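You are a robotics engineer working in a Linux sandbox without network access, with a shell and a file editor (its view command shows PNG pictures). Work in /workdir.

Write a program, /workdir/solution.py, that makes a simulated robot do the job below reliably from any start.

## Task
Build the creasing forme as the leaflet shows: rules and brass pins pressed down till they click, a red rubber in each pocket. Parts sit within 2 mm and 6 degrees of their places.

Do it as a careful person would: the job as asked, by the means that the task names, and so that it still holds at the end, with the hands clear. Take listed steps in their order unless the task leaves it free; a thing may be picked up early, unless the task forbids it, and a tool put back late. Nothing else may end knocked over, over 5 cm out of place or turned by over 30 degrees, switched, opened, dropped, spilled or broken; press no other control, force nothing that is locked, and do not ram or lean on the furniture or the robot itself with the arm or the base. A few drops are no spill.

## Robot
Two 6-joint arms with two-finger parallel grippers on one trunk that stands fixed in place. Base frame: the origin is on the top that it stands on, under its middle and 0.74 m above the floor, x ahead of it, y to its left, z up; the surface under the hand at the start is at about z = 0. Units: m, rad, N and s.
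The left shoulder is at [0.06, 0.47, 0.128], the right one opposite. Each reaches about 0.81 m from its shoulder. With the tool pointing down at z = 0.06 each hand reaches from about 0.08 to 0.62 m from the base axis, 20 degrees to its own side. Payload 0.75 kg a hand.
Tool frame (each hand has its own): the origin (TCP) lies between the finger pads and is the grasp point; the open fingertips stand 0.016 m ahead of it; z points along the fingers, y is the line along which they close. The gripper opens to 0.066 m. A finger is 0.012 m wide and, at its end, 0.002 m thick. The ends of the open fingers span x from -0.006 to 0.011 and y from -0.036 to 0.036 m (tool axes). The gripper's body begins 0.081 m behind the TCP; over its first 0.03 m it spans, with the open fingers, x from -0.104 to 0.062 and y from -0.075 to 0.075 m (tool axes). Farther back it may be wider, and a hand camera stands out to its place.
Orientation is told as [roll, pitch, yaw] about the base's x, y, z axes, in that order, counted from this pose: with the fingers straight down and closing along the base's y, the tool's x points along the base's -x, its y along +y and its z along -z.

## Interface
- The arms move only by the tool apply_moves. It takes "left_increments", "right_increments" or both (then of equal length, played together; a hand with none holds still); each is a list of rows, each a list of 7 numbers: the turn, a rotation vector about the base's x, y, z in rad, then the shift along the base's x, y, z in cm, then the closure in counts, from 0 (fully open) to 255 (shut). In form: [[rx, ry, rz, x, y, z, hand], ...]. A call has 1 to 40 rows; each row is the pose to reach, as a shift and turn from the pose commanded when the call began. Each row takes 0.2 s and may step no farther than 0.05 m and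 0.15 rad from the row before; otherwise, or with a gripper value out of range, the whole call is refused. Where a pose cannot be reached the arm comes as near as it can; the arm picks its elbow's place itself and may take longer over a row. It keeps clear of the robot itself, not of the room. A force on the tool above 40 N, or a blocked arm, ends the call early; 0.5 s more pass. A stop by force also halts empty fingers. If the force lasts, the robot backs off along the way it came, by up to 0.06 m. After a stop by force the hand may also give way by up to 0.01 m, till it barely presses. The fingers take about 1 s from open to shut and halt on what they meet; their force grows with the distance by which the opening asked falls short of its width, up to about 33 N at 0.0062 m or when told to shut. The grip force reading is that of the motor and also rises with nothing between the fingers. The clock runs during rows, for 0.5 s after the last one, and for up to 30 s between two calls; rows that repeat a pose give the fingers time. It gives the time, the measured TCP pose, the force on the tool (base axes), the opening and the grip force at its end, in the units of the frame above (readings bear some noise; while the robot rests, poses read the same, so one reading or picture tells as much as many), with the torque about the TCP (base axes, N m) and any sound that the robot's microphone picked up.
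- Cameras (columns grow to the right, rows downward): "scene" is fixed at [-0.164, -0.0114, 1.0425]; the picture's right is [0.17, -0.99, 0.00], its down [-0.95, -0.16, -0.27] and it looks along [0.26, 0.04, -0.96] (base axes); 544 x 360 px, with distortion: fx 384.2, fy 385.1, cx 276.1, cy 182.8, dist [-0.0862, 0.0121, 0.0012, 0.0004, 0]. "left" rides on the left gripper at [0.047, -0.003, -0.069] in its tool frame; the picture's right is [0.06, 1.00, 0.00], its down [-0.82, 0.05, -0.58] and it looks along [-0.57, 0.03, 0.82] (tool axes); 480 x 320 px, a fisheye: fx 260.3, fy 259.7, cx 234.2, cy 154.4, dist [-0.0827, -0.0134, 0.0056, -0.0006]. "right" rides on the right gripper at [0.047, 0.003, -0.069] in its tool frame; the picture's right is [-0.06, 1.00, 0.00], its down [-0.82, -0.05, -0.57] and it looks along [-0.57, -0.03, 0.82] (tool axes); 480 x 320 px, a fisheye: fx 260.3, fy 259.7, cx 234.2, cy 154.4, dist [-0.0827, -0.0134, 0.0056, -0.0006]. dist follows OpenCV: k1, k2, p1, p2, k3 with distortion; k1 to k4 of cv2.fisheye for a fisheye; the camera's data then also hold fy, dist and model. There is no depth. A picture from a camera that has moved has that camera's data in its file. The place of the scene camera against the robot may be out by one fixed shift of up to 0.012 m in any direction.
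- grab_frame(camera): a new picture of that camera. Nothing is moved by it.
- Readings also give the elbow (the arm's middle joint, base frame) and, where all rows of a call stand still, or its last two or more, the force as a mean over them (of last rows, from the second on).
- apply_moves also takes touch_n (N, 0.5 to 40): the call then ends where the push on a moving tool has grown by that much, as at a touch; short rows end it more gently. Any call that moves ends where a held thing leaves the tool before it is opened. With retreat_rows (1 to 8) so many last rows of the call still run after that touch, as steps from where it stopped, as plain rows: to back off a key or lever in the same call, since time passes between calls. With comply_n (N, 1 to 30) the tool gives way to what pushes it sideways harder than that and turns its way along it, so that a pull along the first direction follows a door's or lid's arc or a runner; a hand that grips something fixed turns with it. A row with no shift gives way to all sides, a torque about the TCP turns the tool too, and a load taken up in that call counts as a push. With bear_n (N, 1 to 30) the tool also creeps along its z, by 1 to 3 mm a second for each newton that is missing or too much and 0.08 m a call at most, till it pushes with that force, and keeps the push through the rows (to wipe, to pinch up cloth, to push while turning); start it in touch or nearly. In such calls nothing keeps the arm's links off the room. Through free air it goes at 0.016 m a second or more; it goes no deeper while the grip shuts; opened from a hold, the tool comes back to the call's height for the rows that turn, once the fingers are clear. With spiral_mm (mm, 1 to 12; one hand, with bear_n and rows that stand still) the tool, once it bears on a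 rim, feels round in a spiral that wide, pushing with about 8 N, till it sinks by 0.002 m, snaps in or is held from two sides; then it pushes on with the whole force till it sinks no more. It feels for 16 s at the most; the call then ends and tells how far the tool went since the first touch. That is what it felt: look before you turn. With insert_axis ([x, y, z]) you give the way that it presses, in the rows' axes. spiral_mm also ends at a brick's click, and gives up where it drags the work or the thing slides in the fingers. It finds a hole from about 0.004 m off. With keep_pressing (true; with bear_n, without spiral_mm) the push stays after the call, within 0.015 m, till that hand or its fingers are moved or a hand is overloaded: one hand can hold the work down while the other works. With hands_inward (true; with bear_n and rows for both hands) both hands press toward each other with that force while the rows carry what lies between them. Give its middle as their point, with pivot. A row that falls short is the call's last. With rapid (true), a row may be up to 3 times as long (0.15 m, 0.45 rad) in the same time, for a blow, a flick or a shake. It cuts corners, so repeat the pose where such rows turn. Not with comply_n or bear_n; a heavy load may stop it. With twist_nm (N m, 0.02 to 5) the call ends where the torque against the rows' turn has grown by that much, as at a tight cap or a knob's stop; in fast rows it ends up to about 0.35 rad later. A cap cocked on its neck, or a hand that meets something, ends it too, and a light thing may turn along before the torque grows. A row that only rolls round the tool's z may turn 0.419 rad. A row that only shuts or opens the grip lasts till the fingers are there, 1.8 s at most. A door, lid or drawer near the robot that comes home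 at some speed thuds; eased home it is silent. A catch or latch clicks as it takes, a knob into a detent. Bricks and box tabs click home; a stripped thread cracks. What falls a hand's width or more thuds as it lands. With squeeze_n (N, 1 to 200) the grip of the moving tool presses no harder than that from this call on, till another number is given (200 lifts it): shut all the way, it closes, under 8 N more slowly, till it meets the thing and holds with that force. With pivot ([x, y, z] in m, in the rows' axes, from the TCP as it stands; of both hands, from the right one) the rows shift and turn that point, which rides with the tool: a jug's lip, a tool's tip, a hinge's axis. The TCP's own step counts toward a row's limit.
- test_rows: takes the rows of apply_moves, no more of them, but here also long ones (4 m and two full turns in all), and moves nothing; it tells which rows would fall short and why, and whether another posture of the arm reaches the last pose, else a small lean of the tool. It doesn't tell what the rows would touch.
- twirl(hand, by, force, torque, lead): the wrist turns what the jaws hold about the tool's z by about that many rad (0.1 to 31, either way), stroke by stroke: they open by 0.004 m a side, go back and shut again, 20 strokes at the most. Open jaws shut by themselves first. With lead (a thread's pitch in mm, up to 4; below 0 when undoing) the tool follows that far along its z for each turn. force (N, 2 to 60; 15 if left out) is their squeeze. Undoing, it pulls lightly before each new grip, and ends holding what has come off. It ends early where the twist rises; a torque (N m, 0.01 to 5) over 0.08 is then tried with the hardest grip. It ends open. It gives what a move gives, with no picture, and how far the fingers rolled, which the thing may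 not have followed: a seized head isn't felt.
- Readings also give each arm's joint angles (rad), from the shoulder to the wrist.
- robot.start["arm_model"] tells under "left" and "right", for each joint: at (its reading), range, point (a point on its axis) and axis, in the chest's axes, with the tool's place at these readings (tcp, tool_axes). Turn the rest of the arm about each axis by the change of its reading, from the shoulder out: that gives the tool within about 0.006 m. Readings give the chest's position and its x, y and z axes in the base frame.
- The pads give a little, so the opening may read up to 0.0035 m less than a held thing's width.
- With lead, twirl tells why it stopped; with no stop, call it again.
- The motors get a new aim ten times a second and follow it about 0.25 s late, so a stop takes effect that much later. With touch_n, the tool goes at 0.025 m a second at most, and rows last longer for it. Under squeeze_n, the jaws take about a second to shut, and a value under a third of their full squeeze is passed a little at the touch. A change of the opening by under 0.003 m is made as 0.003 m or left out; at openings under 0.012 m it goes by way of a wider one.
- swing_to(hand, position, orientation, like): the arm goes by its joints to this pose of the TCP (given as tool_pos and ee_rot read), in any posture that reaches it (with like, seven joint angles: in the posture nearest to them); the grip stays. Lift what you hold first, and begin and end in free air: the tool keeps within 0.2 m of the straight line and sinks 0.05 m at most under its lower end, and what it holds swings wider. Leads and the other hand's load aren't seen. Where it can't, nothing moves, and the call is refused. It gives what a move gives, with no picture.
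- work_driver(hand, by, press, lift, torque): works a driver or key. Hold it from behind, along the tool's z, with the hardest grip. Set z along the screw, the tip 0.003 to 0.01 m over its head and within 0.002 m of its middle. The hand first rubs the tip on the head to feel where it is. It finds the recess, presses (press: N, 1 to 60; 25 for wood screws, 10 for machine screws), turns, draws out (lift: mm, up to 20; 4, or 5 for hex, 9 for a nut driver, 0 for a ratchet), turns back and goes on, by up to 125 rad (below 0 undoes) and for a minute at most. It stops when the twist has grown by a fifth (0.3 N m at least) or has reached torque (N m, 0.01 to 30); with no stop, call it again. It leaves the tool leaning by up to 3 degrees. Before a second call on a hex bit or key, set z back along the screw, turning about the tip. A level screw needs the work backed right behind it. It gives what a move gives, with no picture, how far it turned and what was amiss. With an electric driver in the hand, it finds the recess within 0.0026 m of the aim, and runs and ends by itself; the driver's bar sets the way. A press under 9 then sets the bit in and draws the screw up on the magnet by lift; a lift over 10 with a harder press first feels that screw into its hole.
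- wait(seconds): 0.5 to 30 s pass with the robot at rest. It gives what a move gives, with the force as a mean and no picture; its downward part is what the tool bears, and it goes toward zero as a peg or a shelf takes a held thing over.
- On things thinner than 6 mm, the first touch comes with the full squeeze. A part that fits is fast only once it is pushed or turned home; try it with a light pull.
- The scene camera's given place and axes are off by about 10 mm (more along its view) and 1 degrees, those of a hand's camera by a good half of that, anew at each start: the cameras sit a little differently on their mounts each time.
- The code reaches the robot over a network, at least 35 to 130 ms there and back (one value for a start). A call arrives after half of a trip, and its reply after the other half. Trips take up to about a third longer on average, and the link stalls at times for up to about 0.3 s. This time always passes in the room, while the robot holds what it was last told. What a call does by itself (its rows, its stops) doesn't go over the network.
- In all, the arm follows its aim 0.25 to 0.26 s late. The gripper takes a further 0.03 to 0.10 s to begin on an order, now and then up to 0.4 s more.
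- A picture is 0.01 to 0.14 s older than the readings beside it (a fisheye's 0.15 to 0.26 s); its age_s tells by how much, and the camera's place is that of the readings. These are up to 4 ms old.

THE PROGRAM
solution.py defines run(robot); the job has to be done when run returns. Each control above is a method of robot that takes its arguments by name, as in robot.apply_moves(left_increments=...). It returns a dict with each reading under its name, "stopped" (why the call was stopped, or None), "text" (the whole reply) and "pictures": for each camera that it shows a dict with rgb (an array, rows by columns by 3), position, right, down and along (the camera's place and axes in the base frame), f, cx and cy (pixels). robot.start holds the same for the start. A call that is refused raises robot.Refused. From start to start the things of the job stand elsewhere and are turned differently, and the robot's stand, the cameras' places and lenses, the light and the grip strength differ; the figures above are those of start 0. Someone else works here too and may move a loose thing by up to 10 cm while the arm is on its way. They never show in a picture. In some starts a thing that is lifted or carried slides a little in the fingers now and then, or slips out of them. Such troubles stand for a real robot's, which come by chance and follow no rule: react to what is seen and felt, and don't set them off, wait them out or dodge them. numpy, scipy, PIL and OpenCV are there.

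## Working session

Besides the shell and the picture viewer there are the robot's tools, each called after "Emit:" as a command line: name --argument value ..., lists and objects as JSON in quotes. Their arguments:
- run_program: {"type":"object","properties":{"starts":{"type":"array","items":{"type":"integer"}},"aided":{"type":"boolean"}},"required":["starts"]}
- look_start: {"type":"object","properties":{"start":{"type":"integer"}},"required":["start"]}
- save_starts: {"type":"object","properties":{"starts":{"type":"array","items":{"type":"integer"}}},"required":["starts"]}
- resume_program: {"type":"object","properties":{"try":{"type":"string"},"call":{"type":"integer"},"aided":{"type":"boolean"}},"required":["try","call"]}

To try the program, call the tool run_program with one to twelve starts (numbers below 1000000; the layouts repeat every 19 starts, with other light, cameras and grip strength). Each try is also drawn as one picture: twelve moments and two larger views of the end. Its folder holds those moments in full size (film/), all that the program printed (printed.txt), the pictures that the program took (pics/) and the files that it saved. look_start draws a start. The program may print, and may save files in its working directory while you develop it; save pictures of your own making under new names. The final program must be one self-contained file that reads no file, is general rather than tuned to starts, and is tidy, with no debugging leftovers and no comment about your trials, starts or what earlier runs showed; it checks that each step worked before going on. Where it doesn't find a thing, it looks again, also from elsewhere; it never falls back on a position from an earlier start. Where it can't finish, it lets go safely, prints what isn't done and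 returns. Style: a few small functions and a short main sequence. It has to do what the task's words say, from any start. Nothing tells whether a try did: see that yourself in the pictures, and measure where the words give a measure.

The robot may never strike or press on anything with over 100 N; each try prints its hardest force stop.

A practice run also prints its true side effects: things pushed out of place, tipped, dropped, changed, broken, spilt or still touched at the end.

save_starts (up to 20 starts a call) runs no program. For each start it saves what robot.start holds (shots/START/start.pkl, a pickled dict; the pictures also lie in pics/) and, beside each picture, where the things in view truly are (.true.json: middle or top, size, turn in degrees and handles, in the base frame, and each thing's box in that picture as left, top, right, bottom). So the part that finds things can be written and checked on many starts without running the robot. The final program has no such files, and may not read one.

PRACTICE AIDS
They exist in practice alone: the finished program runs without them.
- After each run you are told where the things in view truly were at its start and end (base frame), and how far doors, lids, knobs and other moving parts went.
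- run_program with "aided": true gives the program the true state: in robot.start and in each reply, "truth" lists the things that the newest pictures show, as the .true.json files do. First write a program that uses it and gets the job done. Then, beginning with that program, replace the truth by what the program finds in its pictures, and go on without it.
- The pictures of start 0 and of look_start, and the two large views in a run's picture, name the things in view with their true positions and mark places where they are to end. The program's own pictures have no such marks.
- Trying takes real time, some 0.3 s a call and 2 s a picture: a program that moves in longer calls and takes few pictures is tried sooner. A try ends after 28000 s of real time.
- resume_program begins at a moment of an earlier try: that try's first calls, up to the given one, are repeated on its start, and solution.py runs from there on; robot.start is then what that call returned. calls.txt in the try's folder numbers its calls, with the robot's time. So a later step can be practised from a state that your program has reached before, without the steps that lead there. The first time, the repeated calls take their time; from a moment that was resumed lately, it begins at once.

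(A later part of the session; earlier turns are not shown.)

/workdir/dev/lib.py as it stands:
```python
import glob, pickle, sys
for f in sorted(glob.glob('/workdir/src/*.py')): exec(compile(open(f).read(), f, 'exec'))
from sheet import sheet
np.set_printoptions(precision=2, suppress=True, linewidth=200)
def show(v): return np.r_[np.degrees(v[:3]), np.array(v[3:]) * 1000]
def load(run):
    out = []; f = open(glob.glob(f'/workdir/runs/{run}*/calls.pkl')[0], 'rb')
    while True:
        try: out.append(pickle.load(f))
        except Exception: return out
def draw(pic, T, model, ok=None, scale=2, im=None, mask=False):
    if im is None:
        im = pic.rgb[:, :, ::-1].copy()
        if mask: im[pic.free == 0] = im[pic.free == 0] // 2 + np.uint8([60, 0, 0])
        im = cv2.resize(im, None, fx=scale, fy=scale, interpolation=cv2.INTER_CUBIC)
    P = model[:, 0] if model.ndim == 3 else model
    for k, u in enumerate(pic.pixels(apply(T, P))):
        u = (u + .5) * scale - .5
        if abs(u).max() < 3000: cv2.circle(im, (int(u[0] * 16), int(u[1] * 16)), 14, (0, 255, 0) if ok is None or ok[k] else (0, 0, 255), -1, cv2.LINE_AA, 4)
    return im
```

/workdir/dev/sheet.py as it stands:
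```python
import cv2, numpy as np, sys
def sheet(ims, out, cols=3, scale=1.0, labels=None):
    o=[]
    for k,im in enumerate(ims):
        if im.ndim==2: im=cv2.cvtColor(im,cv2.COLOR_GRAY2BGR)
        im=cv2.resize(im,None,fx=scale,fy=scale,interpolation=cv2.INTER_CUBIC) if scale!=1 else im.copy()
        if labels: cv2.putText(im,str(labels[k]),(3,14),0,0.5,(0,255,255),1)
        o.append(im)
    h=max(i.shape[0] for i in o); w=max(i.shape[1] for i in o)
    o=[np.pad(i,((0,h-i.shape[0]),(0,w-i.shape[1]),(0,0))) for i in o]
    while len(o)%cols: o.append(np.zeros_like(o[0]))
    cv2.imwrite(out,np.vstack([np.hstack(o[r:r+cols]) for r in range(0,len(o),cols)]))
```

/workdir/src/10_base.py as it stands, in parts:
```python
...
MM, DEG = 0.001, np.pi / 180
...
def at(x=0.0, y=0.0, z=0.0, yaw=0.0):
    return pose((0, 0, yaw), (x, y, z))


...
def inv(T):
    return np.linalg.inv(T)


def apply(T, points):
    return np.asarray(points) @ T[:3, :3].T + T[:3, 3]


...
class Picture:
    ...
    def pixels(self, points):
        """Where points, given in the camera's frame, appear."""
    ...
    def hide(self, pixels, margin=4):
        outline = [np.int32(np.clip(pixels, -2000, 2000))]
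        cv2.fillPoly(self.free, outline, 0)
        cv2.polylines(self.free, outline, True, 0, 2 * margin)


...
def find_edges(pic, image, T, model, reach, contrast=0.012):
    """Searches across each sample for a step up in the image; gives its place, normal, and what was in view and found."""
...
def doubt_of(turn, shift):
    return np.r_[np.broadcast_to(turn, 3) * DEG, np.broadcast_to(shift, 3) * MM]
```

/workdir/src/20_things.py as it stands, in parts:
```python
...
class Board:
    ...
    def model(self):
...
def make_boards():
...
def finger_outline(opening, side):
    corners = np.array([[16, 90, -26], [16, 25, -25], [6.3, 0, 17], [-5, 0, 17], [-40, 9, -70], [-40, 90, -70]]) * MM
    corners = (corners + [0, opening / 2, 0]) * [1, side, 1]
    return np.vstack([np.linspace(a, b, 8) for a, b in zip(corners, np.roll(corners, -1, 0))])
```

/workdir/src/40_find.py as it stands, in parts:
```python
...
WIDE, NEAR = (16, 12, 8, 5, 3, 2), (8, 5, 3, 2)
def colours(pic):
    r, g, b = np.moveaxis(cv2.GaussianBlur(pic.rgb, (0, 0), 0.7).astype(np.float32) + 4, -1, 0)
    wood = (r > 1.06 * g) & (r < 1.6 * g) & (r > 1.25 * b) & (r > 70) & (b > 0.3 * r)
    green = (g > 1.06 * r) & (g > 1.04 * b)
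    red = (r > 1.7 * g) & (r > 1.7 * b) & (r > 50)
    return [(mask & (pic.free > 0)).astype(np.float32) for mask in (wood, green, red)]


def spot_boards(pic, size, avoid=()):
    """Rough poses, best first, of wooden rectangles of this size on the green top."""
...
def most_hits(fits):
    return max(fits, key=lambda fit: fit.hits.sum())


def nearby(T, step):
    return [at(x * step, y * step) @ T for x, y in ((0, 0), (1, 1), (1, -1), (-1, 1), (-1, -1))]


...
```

```bash
cd /workdir && cat > dev/t4.py <<'E'
import sys,json; sys.path.insert(0,'/workdir/dev')
from lib import *
L=load('014'); forme,racks=make_boards()
cams={}
P=[]
for n,k,r in L:
    if n=='apply_moves': rep=r
    if n=='grab_frame': P.append((k['camera'],r,rep))
    if n=='note' and k['what']=='sight': cams[P[-1][0]]=k['camera']
ims=[]
for side,r,rep in P[13:17]:
    pic=Picture(r['pictures'][side])
    if side=='scene': continue
    for s in (1,-1): pic.hide(pic.pixels(apply(inv(cams[side]), finger_outline(rep[side+'_opening'], s))),3)
    spot=spot_boards(pic,racks[0].size)[0]
    for b in racks:
      for turn in range(4):
        fit=most_hits(b.fit(pic,inv(pic.pose)@T@at(yaw=turn*np.pi/2),doubt_of(4,30),WIDE) for T in nearby(spot,9*MM))
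        m=b.model(); out=[]
        for c in (.012,.03,.06,.1):
            f,nm,iv,g=find_edges(pic,pic.warmth,fit.pose,m,2,c); out.append('%.2f'%(g[148:].sum()/iv[148:].sum()))
        print(side,b.name,turn,fit.hits.sum(),'%.2f'%fit.share,out,np.median(pic.warmth[colours(pic)[0]>0]))
    ims.append(pic.rgb[:,:,::-1])
sheet(ims,'/workdir/v/a.png',2,1.4)
E
python3 dev/t4.py
```

```text
right rack of long rules 0 130 0.43 ['0.59', '0.53', '0.47', '0.03'] 0.24565926
right rack of long rules 1 109 0.33 ['0.21', '0.14', '0.08', '0.00'] 0.24565926
right rack of long rules 2 117 0.33 ['0.37', '0.33', '0.30', '0.15'] 0.24565926
right rack of long rules 3 116 0.35 ['0.30', '0.27', '0.20', '0.06'] 0.24565926
right rack of short rules 0 109 0.34 ['0.24', '0.14', '0.09', '0.04'] 0.24565926
right rack of short rules 1 120 0.33 ['0.36', '0.32', '0.28', '0.07'] 0.24565926
right rack of short rules 2 119 0.34 ['0.25', '0.23', '0.16', '0.03'] 0.24565926
right rack of short rules 3 119 0.38 ['0.51', '0.47', '0.41', '0.05'] 0.24565926
left rack of long rules 0 134 0.61 ['0.48', '0.28', '0.10', '0.00'] 0.25827366
left rack of long rules 1 104 0.39 ['0.11', '0.04', '0.01', '0.00'] 0.25827366
left rack of long rules 2 196 0.65 ['0.64', '0.39', '0.16', '0.00'] 0.25827366
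left rack of long rules 3 100 0.44 ['0.10', '0.02', '0.01', '0.00'] 0.25827366
left rack of short rules 0 101 0.40 ['0.09', '0.03', '0.01', '0.00'] 0.25827366
left rack of short rules 1 157 0.60 ['0.52', '0.31', '0.12', '0.00'] 0.25827366
left rack of short rules 2 100 0.41 ['0.10', '0.01', '0.01', '0.00'] 0.25827366
left rack of short rules 3 143 0.60 ['0.49', '0.29', '0.14', '0.00'] 0.25827366
```

View /workdir/v/a.png

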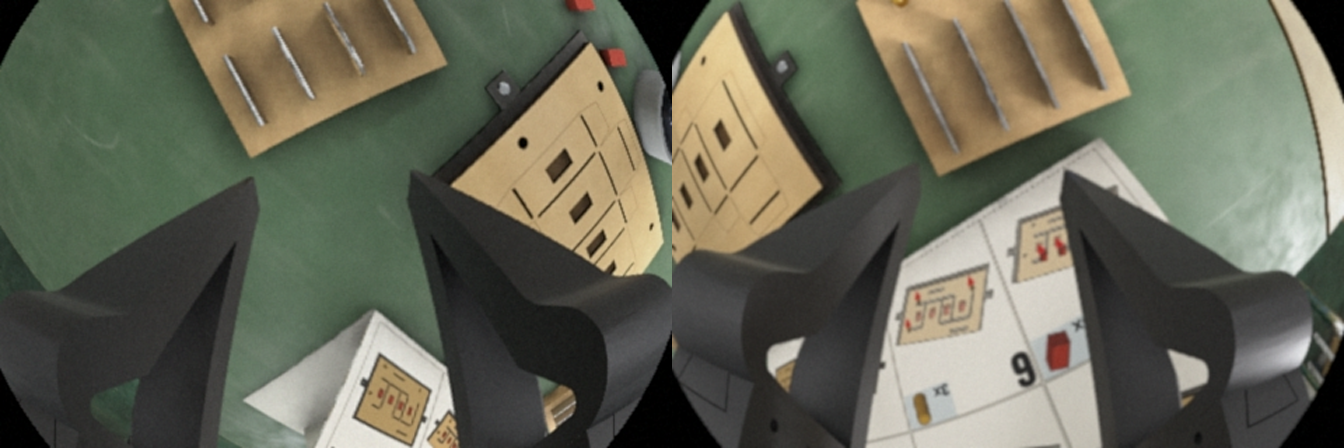

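```bash
cd /workdir && ls -la . src dev runs && wc -l src/* dev/*.py && cat src/10_base.py
```

```text
.:
total 84
drwxr-xr-x  9 agent agent  4096 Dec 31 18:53 .
drwxr-xr-x 22 root  root   4096 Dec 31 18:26 ..
drwxr-xr-x  2 agent agent  4096 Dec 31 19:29 dev
drwxr-xr-x  2 agent agent  4096 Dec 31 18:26 pics
drwxr-xr-x 14 agent agent  4096 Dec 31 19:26 runs
drwxr-xr-x 33 agent agent  4096 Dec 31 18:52 shots
-rw-r--r--  1 agent agent 45183 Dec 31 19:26 solution.py
drwxr-xr-x  2 agent agent  4096 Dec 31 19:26 src
drwxr-xr-x  3 agent agent  4096 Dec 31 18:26 start0
drwxr-xr-x  2 agent agent  4096 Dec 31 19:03 v

dev:
total 156
drwxr-xr-x 2 agent agent 4096 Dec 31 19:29 .
drwxr-xr-x 9 agent agent 4096 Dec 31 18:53 ..
-rw-r--r-- 1 agent agent  457 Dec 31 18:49 X0.pkl
-rw-r--r-- 1 agent agent  725 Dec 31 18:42 an2.py
-rw-r--r-- 1 agent agent  922 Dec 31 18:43 an3.py
-rw-r--r-- 1 agent agent 1101 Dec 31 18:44 an4.py
-rw-r--r-- 1 agent agent 1800 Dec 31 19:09 an5.py
-rw-r--r-- 1 agent agent 2306 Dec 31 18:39 ba1.py
-rw-r--r-- 1 agent agent 3579 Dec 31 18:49 ba2.py
-rw-r--r-- 1 agent agent 2437 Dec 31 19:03 ba3.py
-rw-r--r-- 1 agent agent 1874 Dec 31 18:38 cam.py
-rw-r--r-- 1 agent agent 8914 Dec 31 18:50 coarse.pkl
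-rw-r--r-- 1 agent agent 2112 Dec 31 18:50 coarse.py
-rw-r--r-- 1 agent agent  924 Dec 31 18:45 e3.py
-rw-r--r-- 1 agent agent 1859 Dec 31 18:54 e4.py
-rw-r--r-- 1 agent agent 1586 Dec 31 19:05 e5.py
-rw-r--r-- 1 agent agent 1679 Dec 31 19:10 e6.py
-rw-r--r-- 1 agent agent 1576 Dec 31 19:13 e7.py
-rw-r--r-- 1 agent agent  806 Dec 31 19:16 e8.py
-rw-r--r-- 1 agent agent 2045 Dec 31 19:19 e9.py
-rw-r--r-- 1 agent agent 1402 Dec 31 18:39 f_T.pkl
-rw-r--r-- 1 agent agent 2564 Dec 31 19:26 harness.py
-rw-r--r-- 1 agent agent 1066 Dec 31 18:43 kin.py
-rw-r--r-- 1 agent agent 1056 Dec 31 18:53 lib.py
-rw-r--r-- 1 agent agent 1736 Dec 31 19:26 main1.py
-rwxr-xr-x 1 agent agent  135 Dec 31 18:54 mk.sh
-rw-r--r-- 1 agent agent  663 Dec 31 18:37 sheet.py
-rw-r--r-- 1 agent agent 4724 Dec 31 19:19 st.py
-rw-r--r-- 1 agent agent  369 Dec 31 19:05 state.py
-rw-r--r-- 1 agent agent 1263 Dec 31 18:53 t1.py
-rw-r--r-- 1 agent agent  649 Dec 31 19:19 t2.py
-rw-r--r-- 1 agent agent 1402 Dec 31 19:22 t3.py
-rw-r--r-- 1 agent agent 1071 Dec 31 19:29 t4.py
-rw-r--r-- 1 agent agent 3267 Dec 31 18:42 track.py
-rw-r--r-- 1 agent agent 1789 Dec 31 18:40 xlib.py
-rw-r--r-- 1 agent agent 1895 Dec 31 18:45 xlib2.py

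runs:
total 56
drwxr-xr-x 14 agent agent 4096 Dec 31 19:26 .
drwxr-xr-x  9 agent agent 4096 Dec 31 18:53 ..
drwxr-xr-x  3 agent agent 4096 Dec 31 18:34 002_start7
drwxr-xr-x  4 agent agent 4096 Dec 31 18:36 003_start0
drwxr-xr-x  4 agent agent 4096 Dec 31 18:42 004_start0
drwxr-xr-x  4 agent agent 4096 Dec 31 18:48 005_start0
drwxr-xr-x  4 agent agent 4096 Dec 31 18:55 007_start0
drwxr-xr-x  4 agent agent 4096 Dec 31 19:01 008_start0
drwxr-xr-x  4 agent agent 4096 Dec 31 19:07 009_start0
drwxr-xr-x  4 agent agent 4096 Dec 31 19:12 010_start0
drwxr-xr-x  4 agent agent 4096 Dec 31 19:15 011_start0
drwxr-xr-x  4 agent agent 4096 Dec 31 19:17 012_start0
drwxr-xr-x  4 agent agent 4096 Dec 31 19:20 013_start0
drwxr-xr-x  4 agent agent 4096 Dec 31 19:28 014_start0

src:
total 56
drwxr-xr-x 2 agent agent  4096 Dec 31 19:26 .
drwxr-xr-x 9 agent agent  4096 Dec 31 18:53 ..
-rw-r--r-- 1 agent agent  8176 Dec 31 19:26 10_base.py
-rw-r--r-- 1 agent agent  4892 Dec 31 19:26 20_things.py
-rw-r--r-- 1 agent agent  8035 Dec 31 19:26 30_arm.py
-rw-r--r-- 1 agent agent  9069 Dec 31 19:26 40_find.py
-rw-r--r-- 1 agent agent 10711 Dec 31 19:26 50_work.py
  195 src/10_base.py
  102 src/20_things.py
  162 src/30_arm.py
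  174 src/40_find.py
  208 src/50_work.py
   14 dev/an2.py
   17 dev/an3.py
   20 dev/an4.py
   34 dev/an5.py
   41 dev/ba1.py
   52 dev/ba2.py
   46 dev/ba3.py
   33 dev/cam.py
   33 dev/coarse.py
   17 dev/e3.py
   38 dev/e4.py
   35 dev/e5.py
   37 dev/e6.py
   30 dev/e7.py
   17 dev/e8.py
   43 dev/e9.py
   49 dev/harness.py
   22 dev/kin.py
   20 dev/lib.py
   28 dev/main1.py
   12 dev/sheet.py
    1 dev/st.py
    6 dev/state.py
   19 dev/t1.py
    9 dev/t2.py
   21 dev/t3.py
   24 dev/t4.py
   57 dev/track.py
   34 dev/xlib.py
   31 dev/xlib2.py
 1681 total
"""Builds the creasing forme: long, medium and short rules, then rubbers, then brass pins."""
from collections import namedtuple
from itertools import product

import cv2
import numpy as np
from scipy import ndimage
from scipy.optimize import least_squares
from scipy.spatial.transform import Rotation

MM, DEG = 0.001, np.pi / 180


class Trouble(Exception):
    """A step did not work out."""


# ---------------------------------------------------------------- poses (4 x 4 matrices)

def pose(turn=(0, 0, 0), shift=(0, 0, 0)):
    T = np.eye(4)
    T[:3, :3] = Rotation.from_rotvec(turn).as_matrix()
    T[:3, 3] = shift
    return T


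def at(x=0.0, y=0.0, z=0.0, yaw=0.0):
    return pose((0, 0, yaw), (x, y, z))


def from_axes(axes, origin):
    u, _, v = np.linalg.svd(np.array(axes, float).T)
    T = at(*origin)
    T[:3, :3] = u @ v
    return T


def inv(T):
    return np.linalg.inv(T)


def apply(T, points):
    return np.asarray(points) @ T[:3, :3].T + T[:3, 3]


def gap(start, end):
    """The turn and the shift, in the outer frame, that lead from one pose to another."""
    turn = Rotation.from_matrix(end[:3, :3] @ start[:3, :3].T).as_rotvec()
    return np.r_[turn, end[:3, 3] - start[:3, 3]]


def moved(T, step):
    out = pose(step[:3]) @ T
    out[:3, 3] = T[:3, 3] + step[3:]
    return out


def yaw_of(T):
    return np.arctan2(T[1, 0], T[0, 0])


def unit(v):
    return v / (np.linalg.norm(v, axis=-1, keepdims=True) + 1e-12)


DOWN = pose((0, np.pi, 0))


# ---------------------------------------------------------------- pictures

class Picture:
    def __init__(self, data):
        self.rgb = data['rgb']
        self.pose = from_axes([data['right'], data['down'], data['along']], data['position'])
        self.focal = np.array([data['f'], data.get('fy', data['f'])])
        self.centre = np.array([data['cx'], data['cy']])
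        self.dist = np.array(data.get('dist', np.zeros(5)), float)
        self.fisheye = data.get('model') == 'fisheye'
        linear = cv2.GaussianBlur((self.rgb.astype(np.float32) / 255) ** 2.2, (0, 0), 0.6)
        self.light = linear[..., 0]
        self.warmth, self.redness, self.brass = (linear @ np.float32(mix) for mix in ([1, 0, -1], [1, -1.6, 0], [1, 0, -3.5]))
        self.free = np.ones(self.rgb.shape[:2], np.uint8)

    def pixels(self, points):
        """Where points, given in the camera's frame, appear."""
        k = self.dist
        if self.fisheye:
            r = np.hypot(points[..., 0], points[..., 1]) + 1e-12
            t = np.minimum(np.arctan2(r, points[..., 2]), 1.5)
            flat = points[..., :2] * (t * np.polyval([*k[3::-1], 1], t * t) / r)[..., None]
        else:
            x, y = np.moveaxis(points[..., :2] / np.maximum(points[..., 2:], 1e-3), -1, 0)
            r2 = np.minimum(x * x + y * y, 2)
            gain = np.polyval([k[4], k[1], k[0], 1], r2)
            flat = np.stack([x * gain + 2 * k[2] * x * y + k[3] * (r2 + 2 * x * x),
                             y * gain + 2 * k[3] * x * y + k[2] * (r2 + 2 * y * y)], -1)
        return flat * self.focal + self.centre

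    def ground(self, pixel, height):
        """The point at this height that a pixel shows."""
        ray = np.r_[(pixel - self.centre) / self.focal, 1]
        for _ in range(30):
            ray[:2] += (pixel - self.pixels(ray)) / self.focal
        ray = self.pose[:3, :3] @ ray
        return self.pose[:3, 3] + ray * (height - self.pose[2, 3]) / min(ray[2], -1e-3)

    def sample(self, image, pixels, outside=0.0):
        return ndimage.map_coordinates(image, [pixels[..., 1], pixels[..., 0]], order=1, cval=outside)

    def hide(self, pixels, margin=4):
        outline = [np.int32(np.clip(pixels, -2000, 2000))]
        cv2.fillPoly(self.free, outline, 0)
        cv2.polylines(self.free, outline, True, 0, 2 * margin)


# ---------------------------------------------------------------- fitting edge models
# An edge model is an array of samples: a point, the edge's direction, and the way to its brighter side.

def edge(a, b, brighter, step=3 * MM, trim=1 * MM):
    a, b = np.array(a, float), np.array(b, float)
    length = np.linalg.norm(b - a)
    count = max(1, int((length - 2 * trim) / step))
    along = trim + (np.arange(count) + 0.5) / count * (length - 2 * trim)
    return np.array([[a + unit(b - a) * s, unit(b - a), brighter] for s in along])


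def rectangle(T, length, width, sign=1, step=3 * MM):
    """The rim of a dark patch in the plane z = 0 of T, or with sign -1 of a bright one."""
    corners = apply(T, np.array([[1, -1, 0], [1, 1, 0], [-1, 1, 0], [-1, -1, 0]]) * [length / 2, width / 2, 0])
    return np.vstack([edge(a, b, sign * np.cross(unit(b - a), T[:3, 2]), step)
                      for a, b in zip(corners, np.roll(corners, -1, 0))])


def circle(T, radius, sign=1):
    angles = np.arange(20) * np.pi / 10
    out = np.c_[np.cos(angles), np.sin(angles), 0 * angles] @ T[:3, :3].T
    return np.stack([T[:3, 3] + radius * out, np.cross(T[:3, 2], out), sign * out], 1)


def outline(corners, T):
    """The outline of a bright convex body with these corners, at the pose T in the camera's frame."""
    seen = apply(T, corners)
    hull = corners[cv2.convexHull(np.float32(seen[:, :2] / seen[:, 2:]), returnPoints=False)[:, 0]]
    eye, parts = inv(T)[:3, 3], []
    for a, b in zip(hull, np.roll(hull, -1, 0)):
        across = unit(np.cross(b - a, a - eye))
        parts.append(edge(a, b, across * np.sign(across @ (corners.mean(0) - a)), 1 * MM, 0.1 * np.linalg.norm(b - a)))
    return np.vstack(parts)


def find_edges(pic, image, T, model, reach, contrast=0.012):
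    """Searches across each sample for a step up in the image; gives its place, normal, and what was in view and found."""
    points = apply(T, model[:, 0])
    here = pic.pixels(points)
    along, bright = (pic.pixels(points + 1e-4 * model[:, k] @ T[:3, :3].T) - here for k in (1, 2))
    along = unit(along)
    normal = np.c_[-along[:, 1], along[:, 0]]
    normal *= np.sign((normal * bright).sum(1))[:, None]
    offsets = np.arange(-reach - 1, reach + 1.1, 0.5)
    line = here[:, None] + normal[:, None] * offsets[:, None]
    profile = sum(pic.sample(image, line + k * along[:, None], np.nan) for k in (-1, 0, 1)) / 3
    slope, offsets = np.nan_to_num(profile[:, 2:] - profile[:, :-2]), offsets[1:-1]
    peak = (slope[:, 1:-1] >= slope[:, :-2]) & (slope[:, 1:-1] >= slope[:, 2:])
    best = 1 + np.argmax(peak * slope[:, 1:-1] * np.exp(-0.5 * (offsets[1:-1] / reach) ** 2), 1)
    a, b, c = (slope[np.arange(len(best)), best + k] for k in (-1, 0, 1))
    found = here + normal * (offsets[best] + np.clip(0.25 * (a - c) / (a - 2 * b + c - 1e-9), -0.25, 0.25))[:, None]
    in_view = pic.sample(pic.free, here) > 0
    return found, normal, in_view, in_view & (b >= a) & (b >= c) & (b > contrast) & (pic.sample(pic.free, found) > 0)


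Fit = namedtuple('Fit', 'pose hits share')


def fit_pose(pic, image, guess, model, doubt, reaches=(8, 5, 3, 2), centre=None):
    """Pose of a model in the camera's frame. The guess is in doubt by these turns and shifts in the frame centre."""
    T, total = guess, np.zeros(6)
    centre = at(z=0.1) if centre is None else centre
    prior = np.diag(1 / np.array(doubt) ** 2)
    for reach in reaches:
        found, normal, in_view, good = find_edges(pic, image, T, model, reach)
        for _ in range(4):
            points = apply(T, model[:, 0])
            here = pic.pixels(points)
            miss = ((here - found) * normal).sum(1)
            slope = np.stack([((pic.pixels(points + 1e-6 * e) - here) * normal).sum(1) / 1e-6 for e in centre[:3, :3].T], 1)
            J = np.c_[np.cross(apply(inv(centre), points), slope), slope]
            weight = good / (1 + (miss / (0.35 * reach)) ** 2) ** 2 / reach
            step = -np.linalg.solve(J.T @ (J * weight[:, None]) + prior, J.T @ (weight * miss) + prior @ total)
            T, total = centre @ pose(step[:3], step[3:]) @ inv(centre) @ T, total + step
    hits = good & (abs(miss) < 1)
    return Fit(T, hits, hits.sum() / max(in_view.sum(), 40))


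def doubt_of(turn, shift):
    return np.r_[np.broadcast_to(turn, 3) * DEG, np.broadcast_to(shift, 3) * MM]
```

```bash
cd /workdir && cat src/20_things.py && cat src/30_arm.py
```

```text
# ---------------------------------------------------------------- the things, as the leaflet and the racks have them

class Kind:
    """A kind of part. Its own frame has the origin in the middle of its top and x along its length."""

    def __init__(self, name, size, proud, channel):
        self.name, self.size, self.proud, self.channel = name, np.array(size) * MM, proud * MM, channel
        self.corners = np.array([[x, y, z] for x in (-0.5, 0.5) for y in (-0.5, 0.5) for z in (0, -1)]) * self.size


LONG, MEDIUM, SHORT = RULES = [Kind(name + ' rule', (length, 3, 23), 11, 'warmth')
                               for name, length in (('long', 84), ('medium', 54), ('short', 34))]
RUBBER = Kind('rubber', (28, 16, 18), 12, 'redness')
PIN = Kind('brass pin', (10, 10, 23), 11, 'brass')
PIN.corners = np.array([[r * np.cos(a), r * np.sin(a), -z] for a in np.arange(24) * np.pi / 12
                        for r, z in ((4.2, 0), (5, 0.8), (5, 22.2), (4.2, 23))]) * MM
BOARD_TOP, RACK_PROUD = 18 * MM, 14 * MM


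class Seat:
    """A slot, pocket or hole: its middle on the board's top, with x along its length."""

    def __init__(self, kind, x, y, yaw=0, proud=None, full=False):
        self.kind, self.pose, self.full = kind, at(x * MM, y * MM, 0, yaw * DEG), full
        self.top = self.pose @ at(z=kind.proud if proud is None else proud)


class Board:
    """The forme or a rack. Each arm keeps its own idea of where the board's top lies."""

    def __init__(self, name, size, seats):
        self.name, self.size, self.seats, self.pose = name, np.array(size) * MM, seats, {}

    def place_for(self, arm):
        return self.pose.get(arm, next(iter(self.pose.values())))

    def model(self):
        parts = [rectangle(at(), *self.size, sign=-1, step=4 * MM)]
        for seat in self.seats:
            length, width, _ = seat.kind.size
            play = 0.9 * MM if seat.kind is RUBBER else 0.4 * MM
            if seat.full and seat.kind in RULES:
                parts.append(rectangle(seat.top, length, width - 0.4 * MM))
            elif not seat.full:
                parts.append(circle(seat.pose, width / 2) if seat.kind is PIN else rectangle(seat.pose, length + play, width + play))
        return np.vstack(parts)

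    def fit(self, pic, guess, doubt, reaches):
        return fit_pose(pic, pic.warmth, guess, self.model(), doubt, reaches)


class LooseRubber(Board):
    """A rubber that stands on the top: a board with one seat."""

    def __init__(self):
        super().__init__('rubber', (28, 16), [Seat(RUBBER, 0, 0, proud=0, full=True)])

    def fit(self, pic, guess, doubt, reaches):
        return fit_outline(pic, RUBBER, guess, doubt * [0.2, 0.2, 4, 1, 1, 0.3], reaches)


def fit_outline(pic, kind, guess, doubt, reaches):
    for reach in (reaches, reaches[-2:]):
        fit = fit_pose(pic, getattr(pic, kind.channel), guess, outline(kind.corners, guess), doubt, reach, guess)
        guess = fit.pose
    return fit


def make_boards():
    forme = Board('forme', (270, 216),
                  [Seat(LONG, x, 0, 90) for x in (60, 0, -40, -100)]
                  + [Seat(MEDIUM, x, y) for x, y in ((-70, 85), (-70, 47), (30, -85), (30, -47))]
                  + [Seat(SHORT, x, y) for x in (-20, 80) for y in (47, -47)]
                  + [Seat(RUBBER, x, 0, 90) for x in (-70, -20, 30, 80)]
                  + [Seat(PIN, x, y) for x, y in ((119, 18), (100, -88), (-85, -88))])
    rows = (-54, -18, 18, 54)
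    long_rack = Board('rack of long rules', (149, 149), [Seat(LONG, x, 22, 90, RACK_PROUD, True) for x in rows]
                      + [Seat(PIN, x, -54, 0, RACK_PROUD, True) for x in (-45, 0, 45)])
    short_rack = Board('rack of short rules', (149, 149),
                       [Seat(kind, x, y, 0, RACK_PROUD, True) for kind, x in ((MEDIUM, -32), (SHORT, 42)) for y in rows])
    return forme, [long_rack, short_rack]


# Outer, end and inner edge of a finger (tool frame, y from its pad), each with the way off the finger.
FINGER = np.array([[[6.3, 2.2, 15], [11.45, 14.45, -12], [0, 1000, 0]],
                   [[5, -0.2, 16], [-4, -0.1, 16.35], [0, -1000, 0]],
                   [[-5.6, 0.3, 12], [-22.9, 5.15, -35], [0, -1000, 0]]]) * MM
FINGERTIP = 16 * MM
HAND = np.array([[x, y, z] for x in (-104, -20, 62) for y in (-75, 0, 75) for z in (-81, -111)]) * MM


def finger_model(opening):
    return np.vstack([edge((a + [0, opening / 2, 0]) * mirror, (b + [0, opening / 2, 0]) * mirror, off * mirror, 1 * MM, 0)
                      for mirror in np.array([[1, 1, 1], [1, -1, 1]]) for a, b, off in FINGER])


def finger_outline(opening, side):
    corners = np.array([[16, 90, -26], [16, 25, -25], [6.3, 0, 17], [-5, 0, 17], [-40, 9, -70], [-40, 90, -70]]) * MM
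    corners = (corners + [0, opening / 2, 0]) * [1, side, 1]
    return np.vstack([np.linspace(a, b, 8) for a, b in zip(corners, np.roll(corners, -1, 0))])


# ---------------------------------------------------------------- an arm

JOINTS = [0, 1, 3, 4, 5, 6]
STIFFNESS = np.array([43, 200, 200, 10, 37, 10])
FULL_OPENING = 66 * MM
STRETCHED = 0.55


class Arm:
    """Moves one arm and sees with its camera. Poses are true ones: the readings, corrected by what the camera saw."""

    def __init__(self, robot, side):
        model, chest = robot.start['arm_model'][side], np.array(robot.start['chest position'])
        self.robot, self.side, self.other, self.parked = robot, side, None, False
        self.grip, self.load, self.held, self.heard = 0, None, None, ''
        self.home, self.range = np.array(model['at'])[JOINTS], np.array(model['range'])[JOINTS]
        self.axes, self.points = unit(np.array(model['axis'])[JOINTS]), np.array(model['point'])[JOINTS] + chest
        self.home_tool = from_axes(model['tool_axes'], model['tcp'] + chest)
        self.shoulder = self.points[1]
        self.offsets, self.way = np.zeros(6), np.zeros(6)
        self.read(robot.start)
        self.settle()
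        self.camera = inv(self.forward(self.joints)) @ Picture(robot.start['pictures'][side]).pose

    def read(self, reply):
        self.reply = reply
        self.joints = np.array(reply[self.side + '_joint angles'])[JOINTS]
        self.opening = reply[self.side + '_opening']
        self.heard += str(reply.get('heard', ''))

    def forward(self, joints, jacobian=False):
        T, axes, points = np.eye(4), [], []
        turns = Rotation.from_rotvec(self.axes * (joints - self.home)[:, None]).as_matrix()
        for axis, point, turn in zip(self.axes, self.points, turns):
            axes.append(T[:3, :3] @ axis)
            points.append(apply(T, point))
            T[:3, 3] += T[:3, :3] @ (point - turn @ point)
            T[:3, :3] = T[:3, :3] @ turn
        T = T @ self.home_tool
        return (T, np.hstack([axes, np.cross(axes, T[:3, 3] - points)]).T) if jacobian else T

    @property
    def tool(self):
        return self.forward(self.joints + self.offsets)

    def heading(self, point):
        """The yaw at which the hand's camera looks away from the shoulder."""
        return np.arctan2(*(point[:2] - self.shoulder[:2])[::-1])

    def solve(self, target, seed=None):
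        """The joint readings that truly put the tool at the target, elbow up; None if there are none."""
        if seed is None:
            bearing = self.heading(target[:3, 3])
            roll = (yaw_of(target @ DOWN) - bearing + np.pi) % (2 * np.pi) - np.pi
            waist = self.home[0] + self.axes[0, 2] * (bearing - self.heading(self.points[4]))
            seed = np.array([waist, 0.3, 1.6, 0, 1.2, np.sign(self.axes[5, 2]) * roll])
        joints = seed + self.offsets
        for _ in range(20):
            T, J = self.forward(joints, True)
            error = gap(T, target)
            if abs(error).max() < 1e-5:
                joints = joints - self.offsets
                return joints if (abs(joints - self.range.mean(1)) < np.diff(self.range)[:, 0] / 2 - 0.04).all() else None
            step = np.linalg.solve(J.T @ J + 1e-6 * np.eye(6), J.T @ error)
            joints = joints + step / max(1, abs(step).max() / 0.4)
        return None

    def reaches(self, target):
        joints = self.solve(target)
        return joints is not None and joints[2] > STRETCHED

    def command(self, joints, wrench=np.zeros(6)):
        """The aim that brings the soft joints to these angles against sag and friction, and exerts a wrench there."""
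        T, J = self.forward(joints + self.offsets, True)
        reach = np.linalg.norm((T[:3, 3] - self.shoulder)[:2])
        sag = np.array([0, 3 - 60 * reach, -7, 0, 0, 0]) / 1000
        play = np.array([2, 3 + 35 * reach, 5, 2.5, 2.2, 4]) / 1000
        return joints + sag + self.way * play + J.T @ wrench / STIFFNESS

    def settle(self):
        """In free air: takes the place that the arm has reached as the one it was sent to."""
        self.want, self.aim = self.joints, self.command(self.joints)

    def play(self, path, wrenches=None, rest=2, **options):
        """Leads the joints through a list of angles and lets them come to rest."""
        aims = [self.aim]
        for joints, wrench in zip(path, wrenches or np.zeros((len(path), 6))):
            before = self.way[1]
            self.way = np.where(abs(joints - self.want) > 3e-4, np.sign(joints - self.want), self.way)
            if self.way[1] != before:
                aims.append(self.command(self.want, wrench))
            self.want = joints
            aims.append(self.command(joints, wrench))
        poses = [self.forward(self.aim)]
        for a, b in zip(aims, aims[1:]):
            step = gap(self.forward(a), self.forward(b))
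            count = 1 + int(max(np.linalg.norm(step[:3]) / 0.145, np.linalg.norm(step[3:]) / 0.048))
            poses += [self.forward(q) for q in np.linspace(a, b, count + 1)[1:]]
        poses, self.aim = poses + poses[-1:] * rest, aims[-1]
        for first in range(0, len(poses) - 1, 40):
            rows = [[*(gap(poses[first], T) * [1, 1, 1, 100, 100, 100]).tolist(), self.grip] for T in poses[first + 1:first + 41]]
            self.read(self.robot.apply_moves(**{self.side + '_increments': rows}, **options))
            if brief(self): say('    *', self.reply['clock'], brief(self))
            if self.reply['stopped'] or 'out of reach' in self.reply['text']:
                self.way = np.zeros(6)
                self.settle()
                raise Trouble(self.reply['stopped'] or 'the arm fell short')

    def follow(self, targets, wrenches=None, **options):
        path = [self.want]
        for target in targets:
            path.append(self.solve(target, path[-1]))
            if path[-1] is None:
                raise Trouble('a pose is out of reach')
        self.play(path[1:], wrenches, **options)

    def go(self, target, step=35 * MM, **options):
        """Goes on a straight line to a pose in free air."""
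        start = self.forward(self.want + self.offsets)
        way = gap(start, target)
        count = 1 + int(max(np.linalg.norm(way[:3]) / 0.13, np.linalg.norm(way[3:]) / step))
        self.follow([moved(start, way * (k + 1) / count) for k in range(count)], **options)
        self.settle()

    def travel(self, target, parking=False):
        """Goes to a pose above the work, whichever way round the wrist has to turn, once the other arm is away."""
        goal, self.parked = self.solve(target), parking
        if goal is None:
            raise Trouble('a pose is out of reach')
        if not parking:
            self.other.park()
        start = self.forward(self.want + self.offsets)[:3, 3]
        count = 1 + int(max(np.linalg.norm(target[:3, 3] - start) / (42 * MM), np.linalg.norm(gap(self.tool, target)[:3]) / 0.13,
                            abs(goal - self.want)[5] / 0.2))
        path = []
        for joints, point in zip(np.linspace(self.want, goal, count + 1)[1:], np.linspace(start, target[:3, 3], count + 1)[1:]):
            T = self.forward(joints + self.offsets)
            T[:3, 3] = point
            straight = self.solve(T, joints)
            path.append(joints if straight is None else straight)
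        self.play(path)
        self.settle()

    def park(self):
        if not self.parked:
            point = self.shoulder + [0.25, 0, 0.11]
            self.travel(at(*point) @ DOWN, parking=True)

    def open_to(self, width):
        """Sets the opening for the moves to come."""
        self.grip = int(round(255 * (1 - width / FULL_OPENING)))

    def look(self, masked=True):
        pic = Picture(self.robot.grab_frame(camera=self.side)['pictures'][self.side])
        rows, columns = np.indices(pic.free.shape)
        pic.free[np.hypot(columns - pic.centre[0], rows - pic.centre[1]) > 0.88 * pic.focal[0]] = 0
        for side in (1, -1) * masked:
            pic.hide(pic.pixels(apply(inv(self.camera), finger_outline(self.opening, side))), 3)
        pic.pose = self.tool @ self.camera
        return pic
```

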